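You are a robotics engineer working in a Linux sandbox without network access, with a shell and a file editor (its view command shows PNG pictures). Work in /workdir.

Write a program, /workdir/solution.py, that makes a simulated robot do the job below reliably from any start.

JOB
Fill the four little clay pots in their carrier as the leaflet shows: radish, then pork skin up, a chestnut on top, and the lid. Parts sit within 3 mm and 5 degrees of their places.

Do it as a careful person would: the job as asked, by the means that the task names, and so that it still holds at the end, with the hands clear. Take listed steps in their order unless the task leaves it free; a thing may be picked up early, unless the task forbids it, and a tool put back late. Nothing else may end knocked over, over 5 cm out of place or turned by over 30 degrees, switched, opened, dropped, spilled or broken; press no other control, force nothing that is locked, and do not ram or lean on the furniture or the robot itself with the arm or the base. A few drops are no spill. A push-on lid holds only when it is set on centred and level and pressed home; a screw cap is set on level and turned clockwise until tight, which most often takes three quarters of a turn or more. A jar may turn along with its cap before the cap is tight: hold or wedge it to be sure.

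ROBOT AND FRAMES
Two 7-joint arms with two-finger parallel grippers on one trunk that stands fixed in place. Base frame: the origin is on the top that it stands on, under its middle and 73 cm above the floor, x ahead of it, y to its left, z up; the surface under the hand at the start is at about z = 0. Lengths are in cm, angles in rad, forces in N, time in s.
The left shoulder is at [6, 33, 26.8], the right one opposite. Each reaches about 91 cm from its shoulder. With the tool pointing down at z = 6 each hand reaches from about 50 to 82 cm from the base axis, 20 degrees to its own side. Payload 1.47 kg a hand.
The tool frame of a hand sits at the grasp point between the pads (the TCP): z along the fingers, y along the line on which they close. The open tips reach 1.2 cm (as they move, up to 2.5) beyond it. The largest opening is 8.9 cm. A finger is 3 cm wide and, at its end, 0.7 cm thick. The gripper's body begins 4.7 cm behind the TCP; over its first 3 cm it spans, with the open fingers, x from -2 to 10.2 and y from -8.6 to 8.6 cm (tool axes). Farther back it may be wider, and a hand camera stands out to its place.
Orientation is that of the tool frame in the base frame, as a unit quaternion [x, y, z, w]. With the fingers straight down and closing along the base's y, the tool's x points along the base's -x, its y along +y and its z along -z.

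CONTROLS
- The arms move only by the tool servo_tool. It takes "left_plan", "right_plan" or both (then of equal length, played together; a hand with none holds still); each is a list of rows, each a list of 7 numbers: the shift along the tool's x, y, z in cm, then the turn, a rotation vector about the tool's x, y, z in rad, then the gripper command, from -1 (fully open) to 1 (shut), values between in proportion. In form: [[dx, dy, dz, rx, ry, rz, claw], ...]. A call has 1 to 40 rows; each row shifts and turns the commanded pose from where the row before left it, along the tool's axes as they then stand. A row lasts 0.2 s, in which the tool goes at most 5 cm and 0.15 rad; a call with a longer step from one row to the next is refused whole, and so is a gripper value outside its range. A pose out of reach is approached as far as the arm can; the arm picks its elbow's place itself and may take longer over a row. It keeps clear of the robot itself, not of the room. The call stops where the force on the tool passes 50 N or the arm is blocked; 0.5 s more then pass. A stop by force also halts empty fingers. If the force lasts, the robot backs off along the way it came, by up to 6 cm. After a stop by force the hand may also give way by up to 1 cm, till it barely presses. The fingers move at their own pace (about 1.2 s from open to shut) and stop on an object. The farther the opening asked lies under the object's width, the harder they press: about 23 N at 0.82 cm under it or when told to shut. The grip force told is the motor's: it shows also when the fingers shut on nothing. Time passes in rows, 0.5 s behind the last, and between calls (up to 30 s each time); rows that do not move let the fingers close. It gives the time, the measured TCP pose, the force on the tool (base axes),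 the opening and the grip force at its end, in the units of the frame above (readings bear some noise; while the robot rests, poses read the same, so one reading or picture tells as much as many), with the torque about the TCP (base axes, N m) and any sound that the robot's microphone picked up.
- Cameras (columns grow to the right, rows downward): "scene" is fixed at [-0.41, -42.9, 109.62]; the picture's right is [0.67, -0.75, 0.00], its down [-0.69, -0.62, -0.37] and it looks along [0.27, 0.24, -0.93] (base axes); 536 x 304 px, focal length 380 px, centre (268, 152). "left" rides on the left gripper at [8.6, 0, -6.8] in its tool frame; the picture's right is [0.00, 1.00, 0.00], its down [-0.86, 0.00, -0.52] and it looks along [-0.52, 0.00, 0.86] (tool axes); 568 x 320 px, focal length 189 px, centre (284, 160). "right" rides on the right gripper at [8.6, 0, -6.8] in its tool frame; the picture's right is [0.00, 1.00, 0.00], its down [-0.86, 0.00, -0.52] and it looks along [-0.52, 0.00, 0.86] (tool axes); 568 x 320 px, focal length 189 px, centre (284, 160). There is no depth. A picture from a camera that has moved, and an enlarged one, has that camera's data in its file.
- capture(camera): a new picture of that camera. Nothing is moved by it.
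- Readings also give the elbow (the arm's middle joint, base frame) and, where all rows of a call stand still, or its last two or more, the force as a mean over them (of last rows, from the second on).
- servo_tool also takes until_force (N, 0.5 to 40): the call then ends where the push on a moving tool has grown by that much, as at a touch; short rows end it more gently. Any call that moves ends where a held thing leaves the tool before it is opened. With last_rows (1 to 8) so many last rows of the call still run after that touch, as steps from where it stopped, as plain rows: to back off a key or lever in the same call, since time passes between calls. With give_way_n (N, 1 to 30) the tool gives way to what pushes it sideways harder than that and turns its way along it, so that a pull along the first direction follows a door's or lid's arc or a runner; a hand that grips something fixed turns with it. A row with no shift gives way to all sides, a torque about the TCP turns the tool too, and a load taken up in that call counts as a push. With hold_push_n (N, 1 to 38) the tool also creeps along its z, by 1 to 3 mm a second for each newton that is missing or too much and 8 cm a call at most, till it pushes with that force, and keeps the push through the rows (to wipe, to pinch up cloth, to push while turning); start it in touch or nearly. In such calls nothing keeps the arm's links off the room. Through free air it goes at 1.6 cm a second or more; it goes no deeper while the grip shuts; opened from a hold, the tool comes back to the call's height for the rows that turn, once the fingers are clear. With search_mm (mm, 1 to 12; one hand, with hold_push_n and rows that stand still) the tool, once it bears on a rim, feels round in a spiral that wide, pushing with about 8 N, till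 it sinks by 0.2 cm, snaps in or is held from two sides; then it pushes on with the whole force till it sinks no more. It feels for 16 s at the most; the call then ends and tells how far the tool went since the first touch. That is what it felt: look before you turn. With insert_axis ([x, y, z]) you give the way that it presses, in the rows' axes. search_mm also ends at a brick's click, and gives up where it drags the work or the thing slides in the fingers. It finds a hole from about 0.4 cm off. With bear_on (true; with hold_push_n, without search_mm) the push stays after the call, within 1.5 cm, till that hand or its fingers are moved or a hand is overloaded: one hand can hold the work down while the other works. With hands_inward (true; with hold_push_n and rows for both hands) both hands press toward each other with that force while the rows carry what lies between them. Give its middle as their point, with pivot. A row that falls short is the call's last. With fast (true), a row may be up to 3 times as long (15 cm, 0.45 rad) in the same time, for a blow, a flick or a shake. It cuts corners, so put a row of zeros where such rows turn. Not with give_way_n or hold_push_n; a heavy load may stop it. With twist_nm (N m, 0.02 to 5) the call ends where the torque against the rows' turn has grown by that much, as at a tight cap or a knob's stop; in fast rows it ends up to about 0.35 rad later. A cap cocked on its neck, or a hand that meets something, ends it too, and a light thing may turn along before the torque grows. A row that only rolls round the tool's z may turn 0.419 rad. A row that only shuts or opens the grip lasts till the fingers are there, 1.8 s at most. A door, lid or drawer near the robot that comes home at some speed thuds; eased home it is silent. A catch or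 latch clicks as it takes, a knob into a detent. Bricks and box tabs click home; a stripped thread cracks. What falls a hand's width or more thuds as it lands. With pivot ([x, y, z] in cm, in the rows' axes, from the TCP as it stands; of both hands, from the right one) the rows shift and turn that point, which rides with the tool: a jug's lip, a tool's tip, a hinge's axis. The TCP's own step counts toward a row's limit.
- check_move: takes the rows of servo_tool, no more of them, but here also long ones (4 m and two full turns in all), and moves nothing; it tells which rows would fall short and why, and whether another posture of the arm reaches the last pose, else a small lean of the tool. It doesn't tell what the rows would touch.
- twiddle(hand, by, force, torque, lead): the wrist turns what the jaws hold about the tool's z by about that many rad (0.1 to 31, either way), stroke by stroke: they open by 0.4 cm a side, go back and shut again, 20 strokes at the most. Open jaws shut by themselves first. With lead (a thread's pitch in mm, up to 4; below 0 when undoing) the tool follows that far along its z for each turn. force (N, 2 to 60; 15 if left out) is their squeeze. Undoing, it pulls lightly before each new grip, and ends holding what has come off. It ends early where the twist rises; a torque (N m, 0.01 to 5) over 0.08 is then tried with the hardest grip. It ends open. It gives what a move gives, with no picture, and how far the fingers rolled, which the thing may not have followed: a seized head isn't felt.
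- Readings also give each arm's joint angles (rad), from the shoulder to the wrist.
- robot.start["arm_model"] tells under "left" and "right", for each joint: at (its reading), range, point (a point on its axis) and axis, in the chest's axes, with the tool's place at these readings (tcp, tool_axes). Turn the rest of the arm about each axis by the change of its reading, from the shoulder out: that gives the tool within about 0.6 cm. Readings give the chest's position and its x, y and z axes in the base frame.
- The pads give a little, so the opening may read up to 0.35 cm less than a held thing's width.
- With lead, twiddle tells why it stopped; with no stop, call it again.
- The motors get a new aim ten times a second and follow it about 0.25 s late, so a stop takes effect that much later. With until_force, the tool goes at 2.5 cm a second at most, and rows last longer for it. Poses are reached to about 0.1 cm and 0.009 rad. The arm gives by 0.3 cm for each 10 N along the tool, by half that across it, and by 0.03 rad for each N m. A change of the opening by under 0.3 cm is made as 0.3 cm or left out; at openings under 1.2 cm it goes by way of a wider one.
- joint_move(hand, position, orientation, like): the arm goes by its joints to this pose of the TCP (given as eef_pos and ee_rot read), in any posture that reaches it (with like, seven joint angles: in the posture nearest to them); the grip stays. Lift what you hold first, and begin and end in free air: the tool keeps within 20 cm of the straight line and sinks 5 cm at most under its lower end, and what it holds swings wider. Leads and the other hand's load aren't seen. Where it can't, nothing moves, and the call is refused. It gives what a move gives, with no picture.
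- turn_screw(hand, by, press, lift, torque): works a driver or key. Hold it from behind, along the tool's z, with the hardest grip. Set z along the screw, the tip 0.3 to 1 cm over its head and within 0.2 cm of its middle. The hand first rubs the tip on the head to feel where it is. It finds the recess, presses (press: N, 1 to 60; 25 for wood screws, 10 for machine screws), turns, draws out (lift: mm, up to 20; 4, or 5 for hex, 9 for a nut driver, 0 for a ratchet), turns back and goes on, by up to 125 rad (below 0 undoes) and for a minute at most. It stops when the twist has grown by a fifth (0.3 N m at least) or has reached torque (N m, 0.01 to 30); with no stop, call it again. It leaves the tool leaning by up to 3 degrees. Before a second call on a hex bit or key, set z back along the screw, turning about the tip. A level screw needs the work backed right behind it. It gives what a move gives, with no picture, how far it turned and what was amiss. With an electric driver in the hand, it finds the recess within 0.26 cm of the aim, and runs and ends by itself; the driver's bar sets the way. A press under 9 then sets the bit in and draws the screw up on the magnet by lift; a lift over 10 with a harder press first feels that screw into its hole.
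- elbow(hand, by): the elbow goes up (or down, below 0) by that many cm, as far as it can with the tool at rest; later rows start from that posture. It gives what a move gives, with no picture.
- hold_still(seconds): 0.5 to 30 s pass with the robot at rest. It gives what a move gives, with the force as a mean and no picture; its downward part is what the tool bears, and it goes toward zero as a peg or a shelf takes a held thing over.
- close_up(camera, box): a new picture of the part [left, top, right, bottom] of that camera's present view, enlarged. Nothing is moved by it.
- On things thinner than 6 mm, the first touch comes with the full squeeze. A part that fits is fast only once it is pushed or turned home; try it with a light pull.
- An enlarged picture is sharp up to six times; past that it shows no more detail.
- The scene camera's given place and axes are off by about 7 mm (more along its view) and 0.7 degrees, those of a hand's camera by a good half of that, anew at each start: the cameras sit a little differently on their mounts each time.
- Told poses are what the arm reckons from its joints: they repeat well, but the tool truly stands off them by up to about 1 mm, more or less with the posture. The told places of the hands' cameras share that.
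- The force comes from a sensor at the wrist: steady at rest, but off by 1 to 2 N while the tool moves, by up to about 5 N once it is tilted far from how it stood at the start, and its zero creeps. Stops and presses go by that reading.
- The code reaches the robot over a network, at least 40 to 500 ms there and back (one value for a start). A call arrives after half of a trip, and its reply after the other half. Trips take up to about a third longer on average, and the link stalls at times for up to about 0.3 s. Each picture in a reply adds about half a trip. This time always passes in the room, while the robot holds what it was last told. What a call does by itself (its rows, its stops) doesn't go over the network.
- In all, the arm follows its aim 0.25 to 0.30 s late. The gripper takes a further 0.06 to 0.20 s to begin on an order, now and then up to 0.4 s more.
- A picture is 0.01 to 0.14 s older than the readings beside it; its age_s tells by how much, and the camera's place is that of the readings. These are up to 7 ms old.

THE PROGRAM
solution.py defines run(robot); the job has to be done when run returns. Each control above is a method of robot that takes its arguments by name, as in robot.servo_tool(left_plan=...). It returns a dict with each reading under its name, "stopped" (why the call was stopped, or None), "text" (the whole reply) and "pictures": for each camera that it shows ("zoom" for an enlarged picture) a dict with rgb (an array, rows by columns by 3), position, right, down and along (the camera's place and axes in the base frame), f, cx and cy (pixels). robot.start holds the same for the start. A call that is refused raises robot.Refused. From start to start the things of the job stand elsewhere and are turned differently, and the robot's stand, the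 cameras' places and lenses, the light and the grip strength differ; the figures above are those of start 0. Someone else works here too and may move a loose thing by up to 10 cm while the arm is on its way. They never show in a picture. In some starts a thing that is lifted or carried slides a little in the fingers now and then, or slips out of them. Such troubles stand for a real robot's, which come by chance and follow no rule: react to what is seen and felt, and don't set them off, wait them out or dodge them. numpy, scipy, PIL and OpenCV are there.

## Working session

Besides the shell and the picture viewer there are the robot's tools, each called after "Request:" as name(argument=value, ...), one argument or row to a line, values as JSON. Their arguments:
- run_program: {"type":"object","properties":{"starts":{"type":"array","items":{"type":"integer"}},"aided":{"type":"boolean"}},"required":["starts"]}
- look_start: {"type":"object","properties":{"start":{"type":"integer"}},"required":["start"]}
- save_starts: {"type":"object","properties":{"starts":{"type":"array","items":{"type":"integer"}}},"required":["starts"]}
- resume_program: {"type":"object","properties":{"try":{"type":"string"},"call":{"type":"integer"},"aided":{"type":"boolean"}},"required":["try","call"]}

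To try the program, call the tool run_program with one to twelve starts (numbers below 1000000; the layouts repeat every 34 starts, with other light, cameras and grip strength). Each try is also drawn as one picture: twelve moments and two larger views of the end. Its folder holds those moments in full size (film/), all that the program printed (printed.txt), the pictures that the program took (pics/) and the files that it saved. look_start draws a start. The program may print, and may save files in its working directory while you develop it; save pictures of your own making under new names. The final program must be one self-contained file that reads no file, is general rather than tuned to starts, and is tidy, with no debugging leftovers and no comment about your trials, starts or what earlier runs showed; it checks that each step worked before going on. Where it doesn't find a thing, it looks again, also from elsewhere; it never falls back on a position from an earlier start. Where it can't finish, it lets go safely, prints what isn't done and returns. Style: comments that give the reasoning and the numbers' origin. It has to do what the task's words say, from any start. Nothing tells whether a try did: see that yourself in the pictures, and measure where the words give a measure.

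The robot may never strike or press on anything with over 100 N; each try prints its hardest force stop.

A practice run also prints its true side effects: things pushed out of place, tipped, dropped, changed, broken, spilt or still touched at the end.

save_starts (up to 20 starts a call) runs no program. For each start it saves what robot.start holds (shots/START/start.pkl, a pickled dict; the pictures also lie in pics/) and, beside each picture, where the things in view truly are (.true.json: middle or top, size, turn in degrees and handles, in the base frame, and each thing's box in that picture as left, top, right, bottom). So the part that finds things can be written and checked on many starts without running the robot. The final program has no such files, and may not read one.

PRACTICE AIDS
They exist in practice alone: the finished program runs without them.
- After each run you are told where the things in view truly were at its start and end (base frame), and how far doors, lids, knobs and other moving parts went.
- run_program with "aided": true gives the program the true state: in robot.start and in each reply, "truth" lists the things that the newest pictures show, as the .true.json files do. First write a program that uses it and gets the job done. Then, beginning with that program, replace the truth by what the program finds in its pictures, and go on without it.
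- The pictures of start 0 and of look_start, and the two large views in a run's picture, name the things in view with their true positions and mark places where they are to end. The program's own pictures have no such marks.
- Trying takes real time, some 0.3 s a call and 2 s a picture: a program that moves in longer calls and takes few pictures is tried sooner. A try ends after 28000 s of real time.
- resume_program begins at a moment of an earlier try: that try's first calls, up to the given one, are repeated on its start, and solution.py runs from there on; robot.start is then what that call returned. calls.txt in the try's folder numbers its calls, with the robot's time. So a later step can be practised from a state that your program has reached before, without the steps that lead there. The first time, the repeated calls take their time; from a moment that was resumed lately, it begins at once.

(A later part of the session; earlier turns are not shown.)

```bash
cd /workdir; cat dev/src/d_job.py | sed -n 1,420p
```

```text
# ---------------------------------------------------------------- the job

# Ways to look at a thing: (pitch of the hand, angle of the line of sight from the fingers' axis).
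# The fingers hide what lies beyond 0.6, and the picture ends at -0.16.
FROM_ABOVE = [(-0.3, 0.33), (0, 0.25), (0.3, 0.25)]
ASLANT = [(0, 0.54), (0.3, 0.45), (-0.3, 0.58)]
HEADINGS = np.arange(24) * PI / 12

# Where an arm looks for parts: ahead of the carrier's middle, and out to the arm's own side.
LOOKOUTS = [(10, 20), (-7, 30), (8, 42), (-12, 10), (14, 0), (-10, -12), (8, -25)]

# Leaning farther than this, the hand's housing or its camera would come down on the top.
LEANS = -1.05, 0.6

# Both arms reach this place with ease.
BETWEEN_ARMS = np.array([32.0, 0, 0])

# The job allows 0.3 and 5 degrees; the pictures measure to about 0.08 and 1 degree.  Pork is left
# alone longer, as pushing it may move the radish too; a lid that is seated is central anyway.
SHIFT_LIMITS = {POT: 0.2, RADISH: 0.17, PORK: 0.2, CHESTNUT: 0.17, LID: 0.27}
TURN_LIMIT, TILT_LIMIT = np.radians(3.0), np.radians(3.3)


class Job:
    def __init__(self, robot):
        self.robot = robot
        self.arms = {side: Arm(robot, side) for side in ("left", "right")}
        self.arm = self.arms["right"]
        self.carrier = None
        self.leaflet = None                     # the middle of its foot
        self.loose = []                         # the parts that are not in place
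        self.stacks = [[] for _ in RECESSES]    # those that are, from the pot up
        self.unchecked = []                     # recesses whose top part has to be looked at
        self.measured = set()                   # (side, recess) where that arm knows the pot
        self.corrections = Counter()            # by (kind, recess, parts in its stack)
        self.duds = []                          # (loose part, the kind of setback that it gave)
        self.mishaps = []                       # parts as they were last seen before going astray
        self.leads = []                         # those of them that have yet to be followed up
        self.lifted = {}                        # recess: the food for whose sake its pot is out
        self.origin = None                      # the hand's pose when it took its load
        self.doubt = False                      # whether the carrier may have been moved
        self.alarms = set()                     # (kind, recess) for which that was thought before
        self.kind = POT                         # what is being put in
        self.swap_arms = False                  # whether the less handy arm has to do it
        # A picture that shows nothing of use can leave a fit without data: that is a setback too.
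        self.setbacks = Setback, robot.Refused, ValueError, cv2.error

    # ---- what is where

    def things(self):
        placed = list(itertools.chain(*self.stacks))
        return [self.carrier] * bool(self.carrier) + placed + self.loose

    def terrain(self, without=()):
        # Till the leaflet has been found, the hands only go back, away from it.
        leaflet = (90, 0) if self.leaflet is None else self.leaflet
        return Terrain([t for t in self.things() if t not in without], leaflet,
                       [arm.shoulder for arm in self.arms.values()] + [(0, 0)])

    def masks(self, views, thing):
        others = self.things() + ([self.arm.carried()] if self.arm.load else [])
        return [view.free_of(others, thing) for view in views]

    def surface(self, places, views):
        """Height of what a thing would lie on at these places: top, tray, carrier or recess."""
        around = np.zeros(len(places))
        for view in views:
            pixels = view.project(places[:, None] * (1, 1, 0) + ring(2.7, TRAY, 8))
            around = np.maximum(around, sample(view.colours["tray"], pixels).mean(1))
        local = apply(inverse(self.carrier.T), places)[:, :2]
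        sunk = norm(local[:, None] - RECESSES[:, :2]).min(1) < 2.0
        return np.where(abs(local).max(1) < 10.6, 2.0 - sunk, TRAY * (around > 0.35))

    def target(self, kind, recess):
        """Where a part belongs.  A pot has 0.27 of play in its recess: the lid has to follow
        it, and the food goes halfway, so that it is central to both."""
        T = self.carrier.T @ pose(RECESSES[recess])
        if kind is not POT:
            T[:2, 3] += (self.stacks[recess][0].T - T)[:2, 3] * (1 if kind is LID else 0.5)
        T[2, 3] = kind.seat
        return T

    def waiting(self, kind):
        """The recesses where this kind of part comes next."""
        return [i for i, stack in enumerate(self.stacks) if len(stack) == STEPS.index(kind)]

    def next_kind(self):
        return next((kind for kind in STEPS if self.waiting(kind)), None)

    def among_pots(self, thing):
        """Whether food lies on the carrier, but not in a pot."""
        return thing.kind in FOOD \
            and abs(apply(inverse(self.carrier.T), thing.middle)[:2]).max() < 11.5 \
            and all(norm(thing.middle[:2] - s[0].middle[:2]) > 3.5 for s in self.stacks if s)

    def recheck(self, recesses):
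        self.unchecked += [i for i in recesses if self.stacks[i] and i not in self.unchecked]

    def lose(self, thing):
        self.mishaps.append(thing)
        self.leads.append(thing)

    def failures(self, thing, *reasons):
        """How often nothing came of a part as it lies now: in all, or for these reasons."""
        return sum(dud.kind is thing.kind and apart(dud.T, thing.T) < 1.5
                   for dud, reason in self.duds if reason in reasons or not reasons)

    def whim(self, thing):
        """A source of small random costs, so that after a failure another way comes first."""
        random, failures = np.random.default_rng(len(self.duds)), self.failures(thing)
        return lambda: failures * random.random()

    def astray(self, thing):
        """Whether a part lies where one of its kind may have fallen."""
        return any(m.kind is thing.kind and apart(m.T, thing.T) < 18 for m in self.mishaps)

    # ---- looking

    def camera_poses(self, point, ways, distance, headings=None):
        """Hand poses that see the point from this far, the handiest first."""
        arm, terrain, cloud, found = self.arm, self.terrain(), hand_skin(8.9), []
        if headings is None:
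            headings = np.r_[heading_of(arm.aim), HEADINGS]
        for (rank, (pitch, angle)), heading in itertools.product(enumerate(ways), headings):
            R = pointing(heading, pitch)
            sight = np.array([-np.sin(angle), 0, np.cos(angle)])
            for back in (0, 3, 6, 10):
                T = pose(point - R @ (arm.eye[:3, 3] + (distance + back) * sight), R)
                if arm.reaches(T) and not arm.cramp(T) \
                        and terrain.overlap(T, cloud, 1.4, RIM) < -GAP:
                    line = point - np.arange(5, distance)[:, None] * (R @ sight)
                    hidden = (terrain.under(line, 0.2) > line[:, 2]).any()
                    swing = abs(arm.twist(T) - arm.present_twist())
                    found.append((swing + 2 * rank + back / 3 + 3 * hidden, T))
                    break
        return cheapest_first(found)

    def view_from(self, poses, point=None, radius=None):
        """A list of one picture, from the first of these poses that works; else an empty one."""
        if self.arm.travel([[T] for T in poses], self.terrain()) is None:
            return []
        if self.arm.opening < 8.9:
            self.arm.jaws(8.9)
        return [self.arm.snap(point, radius)]

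    def look(self, thing, *ways_in_turn, spare=1.0, distance=13):
        """Enlarged pictures of a thing, one for each list of ways."""
        kind, views = thing.kind, []
        for ways in ways_in_turn:
            views += self.view_from(self.camera_poses(thing.middle, ways, distance + kind.radius),
                                    thing.middle, norm(kind.points - kind.middle).max() + spare)
        if not views:
            raise OutOfReach(f"found no way to look at the {kind.name}")
        return views

    def wide_view(self, point, distance=38):
        ways = [(-0.3, 0.4), (0, 0.4), (0.3, 0.4)]
        return self.view_from(self.camera_poses(np.r_[point[:2], 0], ways, distance))

    def fit_carrier(self, views):
        masks = self.masks(views, self.carrier)
        return fit(self.carrier, views, masks, ON_A_SURFACE, (0.6, 0.4, 0.3))

    def carrier_stays(self, views):
        """In place, 0.55 to 0.9 of the outline of carrier and pots lies on edges in the
        pictures; a centimetre or more away, 0.2 to 0.4 of it does."""
        seen = [fit(thing, views, self.masks(views, thing), IN_PLACE, (0.3, 0.15))
                for thing in [self.carrier] + [stack[0] for stack in self.stacks if stack]]
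        print("stays %.2f" % (sum(t.score * t.extent for t in seen) / max(sum(t.extent for t in seen), 1)))  # DBG
        return sum((thing.score - 0.47) * thing.extent for thing in seen) > 0

    def spot_carrier(self, views, centre, yaw):
        """Searches these pictures for the carrier, within 25 cm and 45 degrees of a guess."""
        probes = carrier_probes([bool(stack) for stack in self.stacks])
        far, near = np.arange(-25, 25, 0.7), np.arange(-1, 1.1, 0.25)
        wide = grid(centre[0] + far[abs(far) < 16], centre[1] + far, yaw + np.arange(-6, 7) * 0.12)
        (x, y, yaw), _ = best_placing(views, probes, wide)
        (x, y, yaw), value = best_placing(views, probes, grid(x + near, y + near, yaw + near / 10))
        print("carrier", np.round([x, y, np.degrees(yaw), value], 2))  # DBG
        if value > 0.6:
            self.move_carrier(pose((x, y, 0), about_z(yaw)))
            self.move_carrier(self.fit_carrier(views).T)
        return value > 0.6

    def check_carrier(self):
        """Finds the carrier, wherever it may have been moved to, and measures it anew."""
        old, views = self.carrier.T, []
        for aside in (0, 12, -12):
            views += self.wide_view(old[:2, 3] + (0, aside))
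            if not views:
                continue
            if self.carrier_stays(views) or self.spot_carrier(views, old[:2, 3], yaw_of(old)):
                self.detect(views)
                seen = self.fit_carrier(self.look(self.carrier, FROM_ABOVE, ASLANT))
                print("carrier anew", show(seen), "moved %.2f" % apart(seen.T, old))  # DBG
                moved = apart(seen.T, old) > 0.1 or abs(wrap(yaw_of(seen.T) - yaw_of(old))) > 0.01
                self.move_carrier(seen.T if moved else old)
                self.measured.clear()
                self.recheck(range(4) if moved else ())
                self.doubt = seen.score < 0.4
                if not self.doubt:
                    return
        raise Setback("the carrier is not in sight")

    def move_carrier(self, T):
        """What stands in the carrier moves with it."""
        T = pose(T[:3, 3] * (1, 1, 0), about_z(yaw_of(T)))
        for thing in itertools.chain(*self.stacks):
            thing.T = T @ inverse(self.carrier.T) @ thing.T
        self.carrier = Thing(CARRIER, T)

    def spot_leaflet(self, views):
        """From above the fingers hide its ends, so it is also looked at from the front."""
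        x, y = self.carrier.T[:2, 3]
        for aside in (-8, 8):
            point = np.array([x + 20, y + aside, 0])
            poses = self.camera_poses(point, [(0.5, 0.25), (0.3, 0.3)], 42, (0.1, -0.2, 0.4))
            views = views + self.view_from(poses)
        near = grid(np.arange(x + 8, x + 40, 0.4), np.arange(y - 25, y + 25, 0.5), (0,))
        (x, y, _), value = best_placing(views, leaflet_probes(), near)
        print("leaflet", np.round([x, y, value], 2))  # DBG
        found = value > 1.55    # the true place scores 2 or more, its best rival 1.5
        if found:
            self.leaflet = (x, y)
        return found

    def detect(self, views, wanted=None):
        """Brings the list of loose parts up to date, as far as these pictures show them."""
        if not views:
            return
        x, y = self.leaflet
        # The top's near edge is at x = -8; the darkness beyond it can pass for any colour.
        places = grid(np.arange(-4, x + WALL, 0.5), np.arange(y - 65, y + 60, 0.5), (0,))
        places = places[(places[:, 0] < x - 1) | (abs(places[:, 1] - y) > LEAFLET_HALF + 1)]
        masks = [view.free.copy() for view in views]
        leaflet = on_leaflet((-LEAFLET_HALF, LEAFLET_HALF), (0, LEAFLET_TOP)) + (x, y, 0)
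        for view, free in zip(views, masks):
            view.paint(free, leaflet, 0.8)
            for thing in itertools.chain(*self.stacks):
                view.paint(free, apply(thing.T, thing.kind.points), 0.2)
        found = []
        for kind in STEPS:
            if all(len(stack) > STEPS.index(kind) for stack in self.stacks):
                continue
            attitudes = [about_z(yaw_of(self.carrier.T))]
            if kind is wanted and any(m.kind is kind for m in self.mishaps):    # on its side, too
                attitudes += [about_z(k * PI / 4) @ turn((PI / 2, 0, 0)) for k in range(4)]
            hint, colour = np.zeros(len(places), bool), kind.colour_at(attitudes[-1])
            for view, free in zip(views, masks):
                pixels = view.project(places + kind.middle + (0, 0, TRAY))
                hint |= view.sees(pixels, free) & (sample(view.colours[colour], pixels) > 0.6)
            spots = places[hint]
            if len(spots) == 0:
                continue
            spots[:, 2] = self.surface(spots, views)
            for rank, R in enumerate(attitudes):
                origins = spots - R @ kind.middle * (1, 1, 0) - (0, 0, (kind.points @ R[2]).min())
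                values = match_views(kind, R, origins, views, masks)[0] - 0.1 * bool(rank)
                while values.max() > 0.4:
                    k = values.argmax()
                    found.append(Thing(kind, pose(origins[k], R), values[k]))
                    values[norm(spots - spots[k]) < 1.5 * kind.radius] = 0
        kept, steps = [], (-0.7, 0, 0.7)
        for old in self.loose:
            clear = [np.minimum(a, b) for a, b in zip(masks, self.masks(views, old))]
            near = old.T[:3, 3] + grid(steps, steps, (0,))
            values, shown = match_views(old.kind, old.T[:3, :3], near, views, clear)
            if shown.min() < 0.8:
                kept.append(old)
            elif values.max() > 0.4:
                old.score = (old.score + values.max()) / 2
                kept.append(old)
            elif self.promise(old) > 1.05:
                self.mishaps.append(old)        # someone has moved it

        def rank(thing):
            """Big parts explain their pixels first: a bit of a lid looks much like pork."""
            return thing.score + 0.1 * thing.kind.radius + 0.15 * (thing in kept) \
                + 0.25 * (thing.kind is wanted)

        self.loose = []
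        pots = [stack[0] for stack in self.stacks if stack]
        for thing in sorted(kept + found, key=rank, reverse=True):
            if any(apart(thing.T, t.T) < 0.75 * (thing.kind.radius + t.kind.radius)
                   for t in self.loose + pots):
                continue
            value, _ = match_views(thing.kind, thing.T[:3, :3], thing.T[None, :3, 3], views, masks)
            if thing in kept or value[0] > 0.4:
                self.loose.append(thing)
                for view, free in zip(views, masks):
                    view.paint(free, apply(thing.T, thing.kind.points), 0.3)

    def lookouts(self):
        side = np.sign(self.arm.shoulder[1])
        return self.carrier.T[:2, 3] + np.array(LOOKOUTS) * (1, side)

    # ---- getting ready

    def park(self):
        """The arm swings out and back: only then is its shoulder's housing clear of the work."""
        terrain = self.terrain()
        if not any([self.arm.stand_aside(bearing, terrain) for bearing in (1.2, 2.2)]):
            raise Setback(f"could not park the {self.arm.side} arm")

    def take_arm(self, side):
        old, new = self.arm, self.arms[side]
        if new is not old:
            self.park()
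            self.arm = new
            # Each arm reckons its place up to 1 mm off, so each goes by its own measurement.
            if old.saw_carrier is not None and new.saw_carrier is not None:
                bias = new.saw_carrier - old.saw_carrier
                self.move_carrier(pose(bias * (norm(bias) < 0.3)) @ self.carrier.T)

    def find_station(self):
        """The hands go up and back, where nothing stands, and the left one looks ahead."""
        for arm in (self.arms["right"], self.arms["left"]):
            x, y, _ = arm.aim[:3, 3]
            arm.back_off(pose((min(x, 38), y, 33), arm.aim[:3, :3]))
        self.take_arm("left")
        views = []
        for y in (-5, -17, 10):
            self.arm.wood = None
            poses = self.camera_poses(np.array([30, y, 0]), [(-0.2, 0.4)], 42, (0.1, 0.5))
            views += self.view_from(poses)
            # Of the carrier's four equal turns, the leaflet's has the ears running left to right.
            if views and self.spot_carrier(views, (30, y), -PI / 2) and self.spot_leaflet(views):
                return self.detect(views)
        raise Setback("the carrier and the leaflet are not in sight")

    def calibrate(self):
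        """Six looks at the empty carrier, from three sides and two heights, off its middle."""
        arm, views = self.arm, []
        if arm.wood is None:
            self.detect(self.wide_view(self.carrier.T[:2, 3] + (0, -10)))
        centre = self.carrier.T[:3, 3] + (0, 0, 2)
        stations = [(1.3, 30, 0.5, 8), (3.1, 30, 0.35, -8), (4.9, 30, 0.5, 7),
                    (4.9, 22, 0.4, -5), (3.1, 22, 0.45, 5), (1.3, 22, 0.4, -5)]
        for twist, distance, angle, aside in stations[::1 if arm.present_twist() < PI else -1]:
            heading = arm.bearing(centre) + twist
            point = centre + about_z(heading) @ (0, aside, 0)
            headings = heading + np.array([0, 0.5, -0.5])
            poses = self.camera_poses(point, [(0, angle)], distance, headings)
            views += self.view_from(poses, centre, 10)
        if len(views) < 4:
            raise Setback("could not get round the carrier")
        mount, T, share = fit_mount(views, self.carrier)
        print("mount", arm.side, np.round(mount, 4), np.round(T[:2, 3], 2), np.degrees(yaw_of(T)), share)  # DBG
        if share < 0.85:
            self.doubt = True
            raise Setback("the pictures of the carrier do not agree")
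        arm.mount, arm.saw_carrier = mount, T[:3, 3]
        self.move_carrier(T)
        self.detect([view for spot in self.lookouts()[:2] for view in self.wide_view(spot, 40)])

    # ---- taking a part

    def promise(self, thing):
        """Other people's things can look like a part, but lie far out, and not on a tray."""
        likely = self.astray(thing) or (abs(thing.T[2, 3] - TRAY) < 0.25) == (thing.kind in FOOD)
        return thing.score - 0.004 * apart(thing.T, self.carrier.T) + 0.5 * likely \
            - 0.08 * self.failures(thing) - 0.32 * self.failures(thing, Mistaken)

    def choose(self, kind):
        """Of as many likely parts as are still needed, the nearest that has given least trouble."""
        found = sorted((t for t in self.loose if t.kind is kind), key=self.promise, reverse=True)
        found = [t for t in found[:len(self.waiting(kind))]
                 if self.promise(t) > min(0.8, self.promise(found[0]) - 0.01)]
        return min(found, default=None,
                   key=lambda t: (self.failures(t), apart(t.T, self.carrier.T)))

    def find_part(self, kind):
        """A loose part of this kind as it lies now; looks all round if none is likely."""
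        guess, centre = self.choose(kind), self.carrier.T[:2, 3]
        views = self.wide_view(centre if guess is None else (centre + guess.T[:2, 3]) / 2, 34)
        if not (views and self.carrier_stays(views)):
            self.check_carrier()
        self.detect(views)
        for spot in self.lookouts():
            guess = self.choose(kind)
            if guess and self.promise(guess) > 0.8:
                break
            self.detect(self.wide_view(spot, 30), kind)
        guess = self.choose(kind)
        if guess is None or self.promise(guess) < 0.8:
            for mishap in self.mishaps[::-1]:
                if mishap.kind is kind and self.failures(mishap) < 2:
                    self.duds.append((mishap, None))
                    self.leads.append(mishap)
                    raise Setback(f"a {kind.name} is still lost")
        if guess is None:
            raise OutOfReach(f"no {kind.name} is in sight")
        return guess

    def examine(self, guess):
        """The exact pose of a loose part, and the close pictures that show it."""
        kind = guess.kind
        if tilt_of(guess.T) > 0.12 or self.among_pots(guess):
            self.lose(guess)
            raise Setback(f"the {kind.name} does not stand upright in the open")
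        # An unlikely one may lie among tall things of other people: the hand keeps well above it.
        unlikely = self.promise(guess) < 0.8
        views = self.look(guess, FROM_ABOVE, ASLANT, spare=2.2 if kind is CHESTNUT else 1,
                          distance=25 if unlikely else 13)
        thing = locate(guess, views, self.masks(views, guess))
        print("examine", show(guess), show(thing))  # DBG
        self.loose.remove(guess)
        floor = self.surface(thing.T[None, :3, 3], views)[0]
        colour = match_views(kind, thing.T[:3, :3], thing.T[None, :3, 3], views)[0][0]
        print("   skin %.2f" % skin_side(thing, views) if kind is PORK else "  ", "match %.2f floor %.2f" % (colour, thing.T[2, 3] - floor))  # DBG
        # A flat look-alike fits only by sinking into the top.
        genuine = thing.score > kind.sure + 0.05 * unlikely and colour > 0.55 \
            and thing.T[2, 3] > -0.22
        if not genuine or kind is PORK and skin_side(thing, views) < 0:
            if self.promise(guess) > 1.05 \
                    or self.astray(guess) and not self.failures(guess, Mistaken):
                self.lose(guess)
            raise Mistaken(f"the {kind.name} does not lie as it seemed to")
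```

```bash
cd /workdir; cat dev/src/d_job.py | sed -n 420,760p
```

```text
            raise Mistaken(f"the {kind.name} does not lie as it seemed to")
        if abs(thing.T[2, 3] - floor) < 0.25:
            thing.T[2, 3] = floor
        self.loose.append(thing)
        return thing, views

    def room(self, T, width, terrain, floor=0.0):
        """The widest margin that the hand keeps all round at this pose; 0 if it does not fit."""
        margins = (1.4, 0.6, 0.2) if self.arm.reaches(T) else ()
        return next((m for m in margins if terrain.overlap(T, hand_skin(width), m, floor) < 0), 0)

    def set_downs(self, held, target, terrain, twist):
        """(cost, hand pose) for each way to put a thing, held like this, on its target."""
        arm, kind, found = self.arm, held.kind, []
        if kind.period:
            turns = np.arange(0, 2 * PI - 0.1, kind.period)
        else:
            headings = np.r_[HEADINGS, arm.bearing(target[:3, 3]) + twist]
            turns = headings - heading_of(inverse(held.T)) - yaw_of(target)
        for angle in turns:
            T = target @ pose(R=about_z(angle)) @ inverse(held.T)
            room = self.room(T, kind.grips[0].release, terrain)
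            if room:
                found.append((0.5 * abs(arm.twist(T) - twist) + 0.3 / room + arm.strain(T), T))
        return found

    def grasps(self, thing, views=(), recess=None):
        """Ways (above, round it) to take an upright thing, best first.
        With a recess, only such that it can then be put in its place there."""
        arm, kind, grip, found = self.arm, thing.kind, thing.kind.grips[0], []
        stacked = [t for stack in self.stacks for t in stack if apart(t.T, thing.T) < 1.5]
        terrain = self.terrain([thing] + stacked)
        if recess is not None:
            target = self.target(kind, recess)
            at_target = self.terrain([thing] + self.stacks[recess])
        whim = self.whim(thing)
        # Leaning the fingers takes the wrist out from the arm's foot.  A pot's bore allows little.
        for pitch in (0, 0.12, -0.12) if kind in FOOD else (0, 0.3, -0.3, 0.55, -0.55):
            for yaw in grip.yaws:
                hold = grip.hold(yaw, pitch)
                T = thing.T @ hold
                room = self.room(T, grip.opening, terrain)
                if not room:
                    continue
                cost = 0.3 * abs(arm.twist(T) - arm.present_twist()) + 0.3 / room + arm.strain(T) \
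                    + abs(pitch) * (14 if kind in FOOD else 6) + whim()
                if recess is not None:
                    held = Thing(kind, inverse(hold))
                    ways = self.set_downs(held, target, at_target, arm.twist(T))
                    if not ways:
                        continue
                    cost += min(cost for cost, _ in ways)
                if kind is POT:
                    cost += abs(wrap(np.radians(yaw), PI))
                if kind is CHESTNUT:    # the tips go below the tray's rim: best along the tray
                    corners = apply(T, grid((-2, 2), (-3.3, 3.3), (2,)))
                    cost -= 3 * np.mean([sample(view.colours["tray"], view.project(corners))
                                         for view in views])
                rise = pose(thing.T[:3, 2] * (kind.height - grip.touch + grip.depth + 3.3))
                found.append((cost, [rise @ T, T]))
            if len(found) >= 4 and min(cost for cost, _ in found) < 2.5:
                break
        return cheapest_first(found)

    def seize(self, thing, grip, ways):
        """Shuts the fingers on a thing.  Gives it as it sits in the tool frame."""
        arm, kind = self.arm, thing.kind
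        arm.opening = grip.opening
        way = arm.travel(ways, self.terrain())
        if way is None:
            raise OutOfReach(f"found no way to take the {kind.name}")
        hover, grasp = way
        if abs(arm.width - grip.opening) > 0.3:
            arm.jaws(grip.opening)
        if arm.feel(grasp, 0.5, 3):
            short, back = norm(arm.T[:3, 3] - grasp[:3, 3]), (hover - grasp)[:3, 3]
            print("touch at pick", np.round(arm.T[:3, 3] - grasp[:3, 3], 2))  # DBG
            if short > 0.45:
                arm.back_off(hover)
                raise Setback(f"the fingers met something on their way to the {kind.name}")
            arm.straight(pose(back * (short + 0.12) / norm(back)) @ grasp)    # a rim: grip higher
        taken = arm.grasp(grip)
        print("gripped", kind.name, arm.width, arm.pinch, "at", np.round(arm.T[:3, 3], 2))  # DBG
        load = Thing(kind, inverse(arm.T) @ thing.T, thing.score)
        across = apply(load.T, kind.solids[0])[:, 1]
        load.T[1, 3] -= (across.min() + across.max()) / 2       # the jaws centre it
        if not (taken and self.sees_load(load)):
            arm.jaws(grip.opening)
            arm.back_off(hover)
            raise Setback(f"the fingers did not get hold of the {kind.name}")
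        return load

    def pick(self, thing, grip, ways):
        self.arm.load, self.origin = self.seize(thing, grip, ways), self.arm.aim
        self.loose.remove(thing)
        self.leads = [lead for lead in self.leads if lead is not thing]

    def sees_load(self, load):
        """Whether the part sits between the pads as it should."""
        arm = self.arm
        guess = Thing(load.kind, arm.T @ load.T)
        view = arm.snap(guess.middle, 4.5 if load.kind in FOOD else 6)
        seen = fit(guess, [view], [view.free], (0.5, 0.03, 0.5, 0.01, 0.15, 0.05),
                   (0.3, 0.2, 0.12, 0.1), arm.T[:3, :3])
        print("held", load.kind.name, np.round((seen.middle - guess.middle) @ arm.T[:3, :3], 2), "score %.2f" % seen.score)  # DBG
        return seen.score > 0.2 and norm(seen.middle - guess.middle) < 0.7

    # ---- setting it down

    def put(self, recess):
        arm, kind = self.arm, self.arm.load.kind
        stack, target = self.stacks[recess], self.target(kind, recess)
        top = max([CARRIER.height] + [t.T[2, 3] + t.kind.height for t in stack])
        poses, ways = self.set_downs(arm.load, target, self.terrain(stack), arm.present_twist()), []
        for T in cheapest_first(poses):
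            tips = apply(T, hand_skin(round(arm.grip.width, 1)))[:, 2].min()
            # Round a radish the fingers get only 0.8 into the pot, so it drops the rest, flat.
            end = raised(T, top - 0.7 - tips) if kind is RADISH else T
            ways.append([raised(T, top + GAP - kind.seat), end,
                         raised(T, max(top, kind.seat + kind.height) + 1 - tips)])
        way = arm.travel(ways, self.terrain())
        if way is None:
            raise OutOfReach(f"found no way to bring the {kind.name} to its place")
        hover, end, clear = way
        if (kind, recess) not in self.alarms and not self.carrier_stays([arm.snap()]):
            self.alarms.add((kind, recess))
            self.doubt = True
            raise Setback("the carrier is not where it was")
        # Food is let go 1 mm up, so as not to shove what it lies on; clay goes on till it bears.
        height, step = (0.1, 0.25) if kind in FOOD else (-0.5, 0.12)
        touched = arm.feel(raised(end, height), step, 3)
        print("touch", touched, np.round(arm.T[:3, 3] - end[:3, 3], 2))  # DBG
        if arm.T[2, 3] > end[2, 3] + 1.0:
            # Round food it may be the fingers that bear on the pot.  Clay has slid in the grip
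            # and stands on something: it is safer let go than lifted again.
            self.doubt = True
            if kind in FOOD:
                arm.straight(hover)
            else:
                arm.lost, arm.load = arm.carried(), None
            raise Setback(f"the {kind.name} met something on its way down")
        off = (end - arm.T)[:3, 3] * (1, 1, 0)
        if not touched and 0.08 < norm(off) < 0.3:      # the arm may stop 0.15 beside its aim
            arm.play([pose(off) @ arm.aim])
            print("nudge %.3f %.3f" % (norm(off), apart(end, arm.T)))  # DBG
        arm.load = None
        self.register(Thing(kind, target))
        arm.jaws(arm.grip.release)
        arm.back_off(clear)

    def put_back(self):
        """Sets the load down where it came from, or, failing that, right below."""
        arm = self.arm
        origin, self.origin = self.origin, None
        if origin is not None and arm.travel([[raised(origin, 2.5), origin]], self.terrain()):
            arm.feel(raised(origin, -0.3), 0.15, 3)
        else:
            foot = apply(arm.T @ arm.load.T, arm.load.kind.points)[:, 2].min()
            arm.feel(raised(arm.aim, -foot - 0.3), 0.2, 3)
        thing, arm.load = arm.carried(), None
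        self.register(thing)
        self.mishaps.append(thing)
        arm.jaws(arm.grip.release)

    def register(self, thing):
        """Notes a part that has been let go: in its place if it is near one, else as loose."""
        for recess in self.waiting(thing.kind):
            if apart(thing.T, self.target(thing.kind, recess)) < 1.5:
                self.stacks[recess].append(thing)
                return self.unchecked.append(recess)
        self.loose.append(thing)

    @contextmanager
    def loosened(self, thing):
        """A part counts as loose while it is taken from its place; if that fails, it stays."""
        self.loose.append(thing)
        try:
            yield
        finally:
            if thing in self.loose:
                self.loose.remove(thing)
                self.register(thing)

    def after_slip(self):
        """The part has to be found, and may have jolted what was near."""
        arm = self.arm
        lost, arm.lost = arm.lost, None
        near = [i for i in range(4) if apart(lost.T, self.target(POT, i)) < 9]
        self.measured -= set(itertools.product(self.arms, near))
        self.recheck(near)
        self.lose(lost)
        arm.jaws(arm.grip.release)      # shut fingers could hook a pot's wall
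        arm.back_off(raised(arm.aim, 7))

    # ---- a part that has gone astray

    def look_round(self, point, radius):
        """Enlarged pictures from above and from three sides."""
        arm, distance = self.arm, 14 + radius / 2
        views = self.view_from(self.camera_poses(point, FROM_ABOVE, distance), point, radius)
        for twist in (1.1, PI, 2 * PI - 1.1)[::1 if arm.present_twist() < PI else -1]:
            headings = arm.bearing(point) + twist + np.array([0, 0.4, -0.4])
            poses = self.camera_poses(point, ASLANT, distance, headings)
            views += self.view_from(poses, point, radius)
        if len(views) < 2:
            raise OutOfReach("found no way to look round a lost part")
        return views

    def search(self, lead):
        """The part as it lies now, in whatever attitude, if it is near where it was last seen."""
        kind, known = lead.kind, [t for t in self.loose if apart(t.T, lead.T) > 1.5]
        self.loose = list(known)
        self.detect(self.wide_view(lead.middle, 28), kind)
        news = [t for t in self.loose if apart(t.T, lead.T) < 18
                and not any(old.kind is t.kind and apart(old.T, t.T) < 2 for old in known)]
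        self.loose = [t for t in self.loose if t not in news]       # they may be bits of it
        hints = sorted((t for t in news if t.kind is kind), key=lambda t: -t.score)[:2]
        terrain = self.terrain()
        for hint, spread in [(t, 3) for t in hints] + [(lead, 7)]:
            point = hint.middle
            point[2] = terrain.under(point, 2.0).clip(0, 7) + kind.middle[2]
            views = self.look_round(point, spread + kind.radius)
            masks = [view.free.copy() for view in views]
            for (view, free), other in itertools.product(zip(views, masks), self.loose):
                view.paint(free, apply(other.T, other.kind.points), 0.4)
            guesses = candidates(kind, point, spread, views, masks, terrain)
            thing = locate_toppled(guesses, views, self.things())
            print("search", show(hint), show(thing), thing.extent)  # DBG
            if thing.score > kind.sure - 0.2:
                views += self.look(thing, ASLANT, FROM_ABOVE)
                thing = locate_toppled([thing] + guesses[:4], views, self.things())
                print("closer", show(thing), thing.extent)  # DBG
            if thing.score > kind.sure - 0.08:
                self.loose = [t for t in self.loose if norm(t.middle - thing.middle) > kind.radius]
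                return thing
        return None

    def grabs(self, thing):
        """A grip and its ways to take a thing however it lies, such that it can be stood up."""
        arm, kind, terrain, found = self.arm, thing.kind, self.terrain([thing]), []
        whim = self.whim(thing)
        floor = min(apply(thing.T, kind.points)[:, 2].min(), TRAY)      # it may lie on a tray
        for grip in kind.grips:
            frame, yaws = thing.T, grip.yaws
            if kind is CHESTNUT:    # nearly a ball: the jaws may close on it along any level line
                frame, yaws = pose(thing.middle - (0, 0, 0.8)), range(0, 360, 15)
            # Near the top, leaning pads only reach a thing with their lower part.
            for yaw, pitch, aside, deeper in itertools.product(
                    yaws, np.radians(range(-180, 180, 10)), (0, 0.8, -0.8), (0, 0.7)):
                T = frame @ grip.hold(yaw, pitch, aside, deeper)
                if T[2, 2] > -0.45 or abs(T[2, 1]) > 0.6 \
                        or not self.room(T, grip.opening, terrain, floor + 0.1):
                    continue
                room = min(self.room(T @ pose((0, 0, -back)), grip.opening, terrain)
                           for back in (0, 3, 7))
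                if room:
                    hold = inverse(thing.T) @ T
                    lean = upright_lean(inverse(hold))
                    tilt_left = tilt_of(pointing(0, np.clip(lean, *LEANS)) @ hold[:3, :3].T)
                    cost = 4 * tilt_left + 0.5 * abs(lean) + np.arccos(-T[2, 2]) \
                        + 2 * abs(T[2, 1]) + abs(aside) - deeper + 0.3 / room + arm.strain(T)
                    found.append((cost + whim(), (grip, hold)))
        sound = (entry for entry in cheapest_first(found) if goes_round(kind, *entry))
        sound = list(itertools.islice(sound, 40))
        if not sound:
            raise NoRoom(f"the fingers find no room round the {kind.name}")
        best = sound[0][0]
        return best, [[thing.T @ hold @ pose((0, 0, -7)), thing.T @ hold]
                      for grip, hold in sound if grip is best]

    def bare_spots(self, thing, near):
        """Places for a thing where the pictures show nothing else than the top, 2.5 all round it.
        They lie within 28 of the carrier's line, to keep the hand off other people's things."""
        arm, y, radius = self.arm, self.carrier.T[1, 3], thing.kind.radius + 2.5
        places = grid(np.arange(14, self.leaflet[0] - 12), np.arange(y - 28, y + 28), (0,))
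        terrain = self.terrain([thing])
        places = places[terrain.under(places, radius) == 0]
        # The arm leans its hand best about 38 from the shoulder, and needs room for it.
        # What rolls in among the robot's feet may be out of its reach.
        costs = norm(places - near) + 2 * abs(norm((places - arm.shoulder)[:, :2]) - 38) \
            + 3 * sum(terrain.under(places, margin).clip(0, 8) for margin in (7.0, 11.0)) \
            + 3 * np.maximum(26 - places[:, 0], 0)
        places = places[np.argsort(costs)]
        discs = places[:, None] + np.vstack([ring(k * radius / 5, 0, 16) for k in range(1, 6)])
        bare, seen = np.zeros((2, len(places)), bool)
        for _ in range(3 if len(places) else 0):
            for view in self.wide_view(places[np.argmin(seen)], 30):
                others = np.ones_like(view.free)
                view.paint(others, apply(thing.T, thing.kind.points), 0.4)
                pixels = view.project(discs)
                tone = norm(sample(view.tones, pixels) * TONE_WEIGHTS * (1, 1, 0.3))
                bare |= ((tone * sample(others, pixels) < 0.2) & view.sees(pixels)).mean(1) > 0.95
                seen |= view.sees(pixels).all(1)
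            if bare.any():
                return places[bare][::3][:12]
        raise OutOfReach("found no bare place on the top")

    def set_aside(self, thing, grip, ways, near):
        """Sets a part on the bare top, as nearly upright as the hand can lean.  It falls onto
        its foot from there; one that lay upside down has to be taken a second time."""
        arm, kind = self.arm, thing.kind
        spots = self.bare_spots(thing, near)
        self.pick(thing, grip, ways)
        wanted, terrain, found = upright_lean(arm.load.T), self.terrain(), []
        print("aside", show(thing), "pitch %.2f" % wanted, spots[0])  # DBG
        for (rank, spot), heading, share in itertools.product(
                enumerate(spots), HEADINGS[::2], (1, 0.7)):
            R = pointing(heading, share * np.clip(wanted, *LEANS))
            T = pose(spot - R @ arm.load.middle, R)
            T = raised(T, -apply(T, arm.cloud())[:, 2].min())
            way = [raised(T, 3), raised(T, 0.1), raised(T, 0.5) @ pose((0, 0, -7))]
            if all(self.room(stop, grip.opening, terrain) > 0.2 for stop in way):
                cost = 0.3 * abs(arm.twist(T) - arm.present_twist()) + arm.strain(way[2]) \
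                    + 0.1 * rank + 8 * (1 - share) * abs(wanted)
                found.append((cost, way))
        way = arm.travel(cheapest_first(found), terrain)
        if way is None:
            raise OutOfReach(f"found no way to set the {kind.name} down")
        arm.feel(way[1], 0.2, 3)
        thing, arm.load = arm.carried(), None
        self.loose.append(thing)
        self.lose(thing)
        arm.jaws(grip.opening)
        arm.back_off(way[2])

    def lift_out(self, thing):
        """Makes room round a part among the pots: the nearest one goes aside with its filling."""
        recess = min((i for i in range(4) if self.stacks[i]),
                     key=lambda i: apart(self.stacks[i][0].T, thing.T) + 0.3 * len(self.stacks[i]))
        pot = self.stacks[recess][0]
        print("LIFT", recess, show(pot))  # DBG
        ways = self.grasps(pot)
        self.stacks[recess], self.lifted[recess] = [], thing.kind
        self.unchecked = [i for i in self.unchecked if i != recess]
        self.measured.clear()
        self.corrections.clear()
        with self.loosened(pot):
            self.set_aside(pot, POT.grips[0], ways, pot.T[:3, 3])

    def refill(self, recess):
        """A pot that was lifted out is back.  Only the top of its filling is in question."""
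```

```bash
cd /workdir; cat dev/src/d_job.py | sed -n 760,1047p
```

```text
        """A pot that was lifted out is back.  Only the top of its filling is in question."""
        last = self.lifted.pop(recess)
        self.stacks[recess] += [Thing(kind, self.target(kind, recess))
                                for kind in FOOD[:FOOD.index(last)]]
        self.recheck([recess])
        self.finds(last, recess)

    def finds(self, kind, recess):
        """Looks whether such a part lies on top of a stack, and if so notes it there."""
        stack = self.stacks[recess]
        stack.append(Thing(kind, self.target(kind, recess)))
        try:
            thing, _, _ = self.inspect(recess)
        finally:
            stack.pop()
        print("finds", show(thing) if thing else None)  # DBG
        if thing:
            stack.append(thing)
            self.recheck([recess])
        return bool(thing)

    def retrieve(self):
        """Finds a lost part, and sees to it that it stands upright where it can be taken."""
        lead = self.leads[-1]
        places = [(apart(lead.T, self.target(POT, i)), i) for i in self.waiting(lead.kind)]
        with suppress(Setback):     # it may hide the pot that it lies on
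            if any(self.finds(lead.kind, i) for distance, i in sorted(places) if distance < 8):
                return self.leads.pop()
        thing = self.search(lead)
        self.leads.pop()
        if thing is None:
            return
        self.loose.append(thing)
        # A tilt is measured to 0.1 at worst; a smaller one counts where it has led astray before.
        tilted = tilt_of(thing.T) > (0.04 if self.failures(thing, Mistaken) else 0.12)
        if not tilted and thing.T[2, 3] < CARRIER.height + 0.3:
            thing.T = pose(thing.T[:3, 3], about_z(yaw_of(thing.T)))
            if not self.among_pots(thing):
                return
        self.lose(thing)        # till it is in the hand
        try:
            self.set_aside(thing, *self.grabs(thing), thing.T[:3, 3])
        except Setback as setback:
            self.duds.append((thing, type(setback)))
            if not (isinstance(setback, NoRoom) and self.among_pots(thing)):
                raise
            self.lift_out(thing)

    # ---- checking and correcting

    def measure_pot(self, recess, views, least):
        old = self.stacks[recess][0]
        pot = refit_pot(old, views, self.masks(views, old))
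        print("pot", show(old), show(pot))  # DBG
        if pot.score > least:
            old.T = pot.T
            self.measured.add((self.arm.side, recess))
        return pot.score > least

    def look_into(self, recess):
        views = self.look(Thing(POT, raised(self.stacks[recess][0].T, 2)), FROM_ABOVE, spare=0)
        if not self.measure_pot(recess, views, 0.5):
            self.doubt = True
            raise Setback("a pot is not where it was")
        return views

    def inspect(self, recess):
        """The top part of a stack as it really lies (None if it is not there), whether it is
        seated, and the pictures."""
        guess = self.stacks[recess][-1]
        kind = guess.kind
        if kind in FOOD:
            views = self.look_into(recess)
            if kind is CHESTNUT:
                thing = refit_chestnut(guess, views[0], self.masks(views, guess)[0])
            else:
                thing = refit_top(Thing(kind, self.target(kind, recess)), views[0])
            absent = looks_red(thing, views[0]) != (kind is PORK)   # then it is what lies below
        else:
            views = self.look(guess, ASLANT, FROM_ABOVE)
            thing = refit(guess, views, self.masks(views, guess), ANY_WAY)
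            # An open pot's rim looks like a lid that sits 0.3 to 0.5 too low.
            absent = kind is LID and thing.T[2, 3] < kind.seat - 0.17
        if absent or thing.score < kind.sure - 0.1:
            print("missing", show(thing), absent)  # DBG
            return None, False, views
        level = tilt_of(thing.T) < TILT_LIMIT and abs(thing.T[2, 3] - kind.seat) < 0.25
        if kind is LID and level:
            self.measure_pot(recess, views, 0.65)       # little shows of it: only a good fit counts
        return thing, level, views

    def askew(self, recess):
        """Whether a pot should be set right, since all else is built on it.  Two tries will do."""
        stack, target = self.stacks[recess], self.target(POT, recess)
        limit = 0.18 if stack[-1].kind is LID else 0.13
        print("potoff %d %.2f %.1f" % (len(stack), apart(stack[0].T, target), np.degrees(stack[0].turn_to(target))))  # DBG
        return self.corrections[POT, recess, len(stack)] < 2 and (
            apart(stack[0].T, target) > limit or abs(stack[0].turn_to(target)) > np.radians(2))

    def align(self, recess):
        """Turns and slides a pot in its recess, with all that is in it."""
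        arm, stack, grip = self.arm, self.stacks[recess], POT.grips[0]
        pot, target = stack[0], self.target(POT, recess)
        self.corrections[POT, recess, len(stack)] += 1
        load = self.seize(pot, grip, self.grasps(pot))
        goal = pose(np.r_[target[:2, 3], pot.T[2, 3]], about_z(pot.turn_to(target)) @ pot.T[:3, :3])
        try:
            arm.feel(goal @ inverse(load.T), 0.05, 8)
        finally:
            moved = arm.T @ load.T @ inverse(pot.T)
            for thing in stack:
                thing.T = moved @ thing.T
            print("ALIGN", show(pot), np.round((pot.T - goal)[:3, 3], 2), "%.1f" % np.degrees(pot.turn_to(goal)))  # DBG
            arm.jaws(grip.release)
            arm.back_off(raised(arm.aim, 5))

    def drag(self, thing, target):
        """Open fingers cannot get round radish or pork in the pot, but shut ones can push on
        its top with 4 N and slide it along."""
        arm, kind = self.arm, thing.kind
        terrain = self.terrain()
        tip = apply(thing.T, (0, 0, kind.height + 2.45))
        poses = [pose(tip, pointing(heading)) for heading in np.r_[heading_of(arm.aim), HEADINGS]]
        poses = [T for T in poses if abs(arm.twist(T) - PI) < PI - 0.6 and not arm.cramp(T)]
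        arm.opening = 0
        way = arm.travel([[raised(T, 11.5 - tip[2]), T] for T in poses], terrain)
        if way is None:
            raise OutOfReach(f"found no way to push the {kind.name}")
        hover, contact = way
        arm.jaws(0)
        if not arm.feel(raised(contact, 0.5), 0.5, 3) and arm.feel(raised(contact, -0.4), 0.08, 2):
            start, shift = arm.aim, (target - thing.T)[:3, 3] * (1, 1, 0)
            shift *= 1 + 0.09 / max(norm(shift), 0.15)      # arm and pads give by about 1 mm
            angle = thing.turn_to(target)
            shares = np.clip(np.arange(-2, 9) / 6, 0, 1)     # at rest first, till the push is there
            arm.play([pose(start[:3, 3] + s * shift, about_z(s * angle) @ start[:3, :3])
                      for s in shares], hold_push_n=4)
        arm.back_off(raised(arm.aim, hover[2, 3] - arm.aim[2, 3]))

    def settle(self, recess):
        """Measures the top part of a stack, and accepts it or corrects it."""
        stack = self.stacks[recess]
        kind = stack[-1].kind
        thing, level, views = self.inspect(recess)
        if thing is None:
            self.unchecked.remove(recess)
            self.lose(stack.pop())
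            raise Setback(f"the {kind.name} is not in its place")
        stack[-1] = thing
        if level and self.askew(recess):
            return self.align(recess)
        target, tries = self.target(kind, recess), (kind, recess, len(stack))
        homes = [self.target(POT, recess), stack[0].T][kind is LID:]
        shift, angle = max(apart(thing.T, home) for home in homes), abs(thing.turn_to(target))
        toppled = kind is CHESTNUT and thing.score < 0.82   # upright, it scores 0.9 or more
        good = level and not toppled and shift < SHIFT_LIMITS[kind] and angle < TURN_LIMIT
        print("placed", show(thing), "shift %.2f yaw %.1f" % (shift, np.degrees(angle)), "" if good else "CORRECT")  # DBG
        if good or self.corrections[tries] >= 5:
            if not good:
                print(f"Not done: a {kind.name} stays {shift:.2f} cm, {angle:.2f} rad off.")
            self.unchecked.remove(recess)
            self.measured.add((self.arm.side, recess))
            if recess in self.lifted:
                self.refill(recess)
            return
        self.corrections[tries] += 1
        if kind in (RADISH, PORK):
            return self.drag(thing, target)
        self.unchecked.remove(recess)
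        with self.loosened(stack.pop()):
            if toppled:
                return self.set_aside(thing, kind.grips[0], self.grasps(thing), thing.T[:3, 3])
            self.pick(thing, kind.grips[0], self.grasps(thing, views, recess))
        self.put(recess)

    # ---- the whole

    def bring(self, thing, views):
        """Puts a loose part in its place; or, after failures, to where that will be easier."""
        kind, grip = thing.kind, thing.kind.grips[0]
        # The farthest recess first, so that nothing has to be carried past finished work.
        recesses = sorted(self.waiting(kind), key=lambda i: -apart(self.target(kind, i), thing.T))
        for recess in recesses:
            ways = self.grasps(thing, views, recess)
            if ways:
                break
        if self.failures(thing, OutOfReach, NoRoom) > 2 * bool(ways):   # an arm hands it on
            ways = self.grasps(thing, views)
            self.set_aside(thing, *((grip, ways) if ways else self.grabs(thing)), BETWEEN_ARMS)
        elif self.failures(thing, Setback) > 1:                         # its usual grip fails
            self.set_aside(thing, *self.grabs(thing), thing.T[:3, 3])
        else:
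            self.pick(thing, grip, ways)
            self.put(recess)

    def place(self, kind):
        guess = self.find_part(kind)
        for recess in self.waiting(kind):
            if kind is not POT and (self.arm.side, recess) not in self.measured:
                self.look_into(recess)
                self.recheck([recess] * bool(self.askew(recess)))
        if self.unchecked:
            return
        try:
            self.bring(*self.examine(guess))
        except Setback as setback:
            self.duds.append((guess, type(setback)))
            raise

    def take_handy_arm(self):
        """Pots and radish lie to the left, the rest to the right."""
        self.take_arm("left" if (self.kind in (POT, RADISH)) != self.swap_arms else "right")

    def step(self):
        """Does the most urgent thing.  False when there is nothing left to do."""
        fresh = [arm for arm in self.arms.values() if arm.saw_carrier is None]
        if self.arm.lost:
            self.after_slip()
        elif self.arm.load:
            self.put_back()
        elif self.leaflet is None:
            self.find_station()
        elif self.doubt:
            self.check_carrier()
        elif fresh:
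            self.take_arm(fresh[0].side)
            self.calibrate()
        elif self.leads:
            self.take_handy_arm()
            self.retrieve()
        elif self.unchecked:
            self.take_handy_arm()
            self.settle(self.unchecked[0])
        elif self.next_kind():
            self.kind = self.next_kind()
            print("==", self.kind.name, self.robot.n, self.robot.time)  # DBG
            self.take_handy_arm()
            self.place(self.kind)
        else:
            return False
        return True

    def progress(self):
        return sum(map(len, self.stacks)) - len(self.unchecked)

    def work(self):
        """Goes on till all is done, or till 45 steps have been taken with no part gained."""
        best, steps = 0, 0
        while steps < 45:
            try:
                if not self.step():
                    return
            except self.setbacks as setback:
                print("SETBACK", self.robot.n, end=" ")  # DBG
                __import__("traceback").print_exc(file=__import__("sys").stdout) if not isinstance(setback, Setback) else 0  # DBG
                print("Trying again:", setback)
                self.swap_arms ^= isinstance(setback, OutOfReach)
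            steps += 1
            if self.progress() > best:
                best, steps, self.swap_arms = self.progress(), 0, False

    def leave(self):
        """Sets down what is still held and takes the hand away."""
        for action in (self.put_back, self.put_back, self.park):
            try:
                if self.arm.load or action == self.park:
                    action()
            except self.setbacks as setback:
                print("Held up:", setback)

    def report(self):
        done = [len(stack) - (i in self.unchecked) for i, stack in enumerate(self.stacks)]
        for level, kind in enumerate(STEPS):
            missing = sum(count <= level for count in done)
            if missing:
                print(f"Not done: {missing} of the 4 places still lack their {kind.name}.")
        if self.progress() == 4 * len(STEPS):
            print("All four pots are filled and lidded.")
        print("done", [len(s) for s in self.stacks], "time", self.robot.time)  # DBG


def run(robot):
    job = Job(robot)
    try:
        job.work()
    finally:
        job.leave()
        job.report()
```

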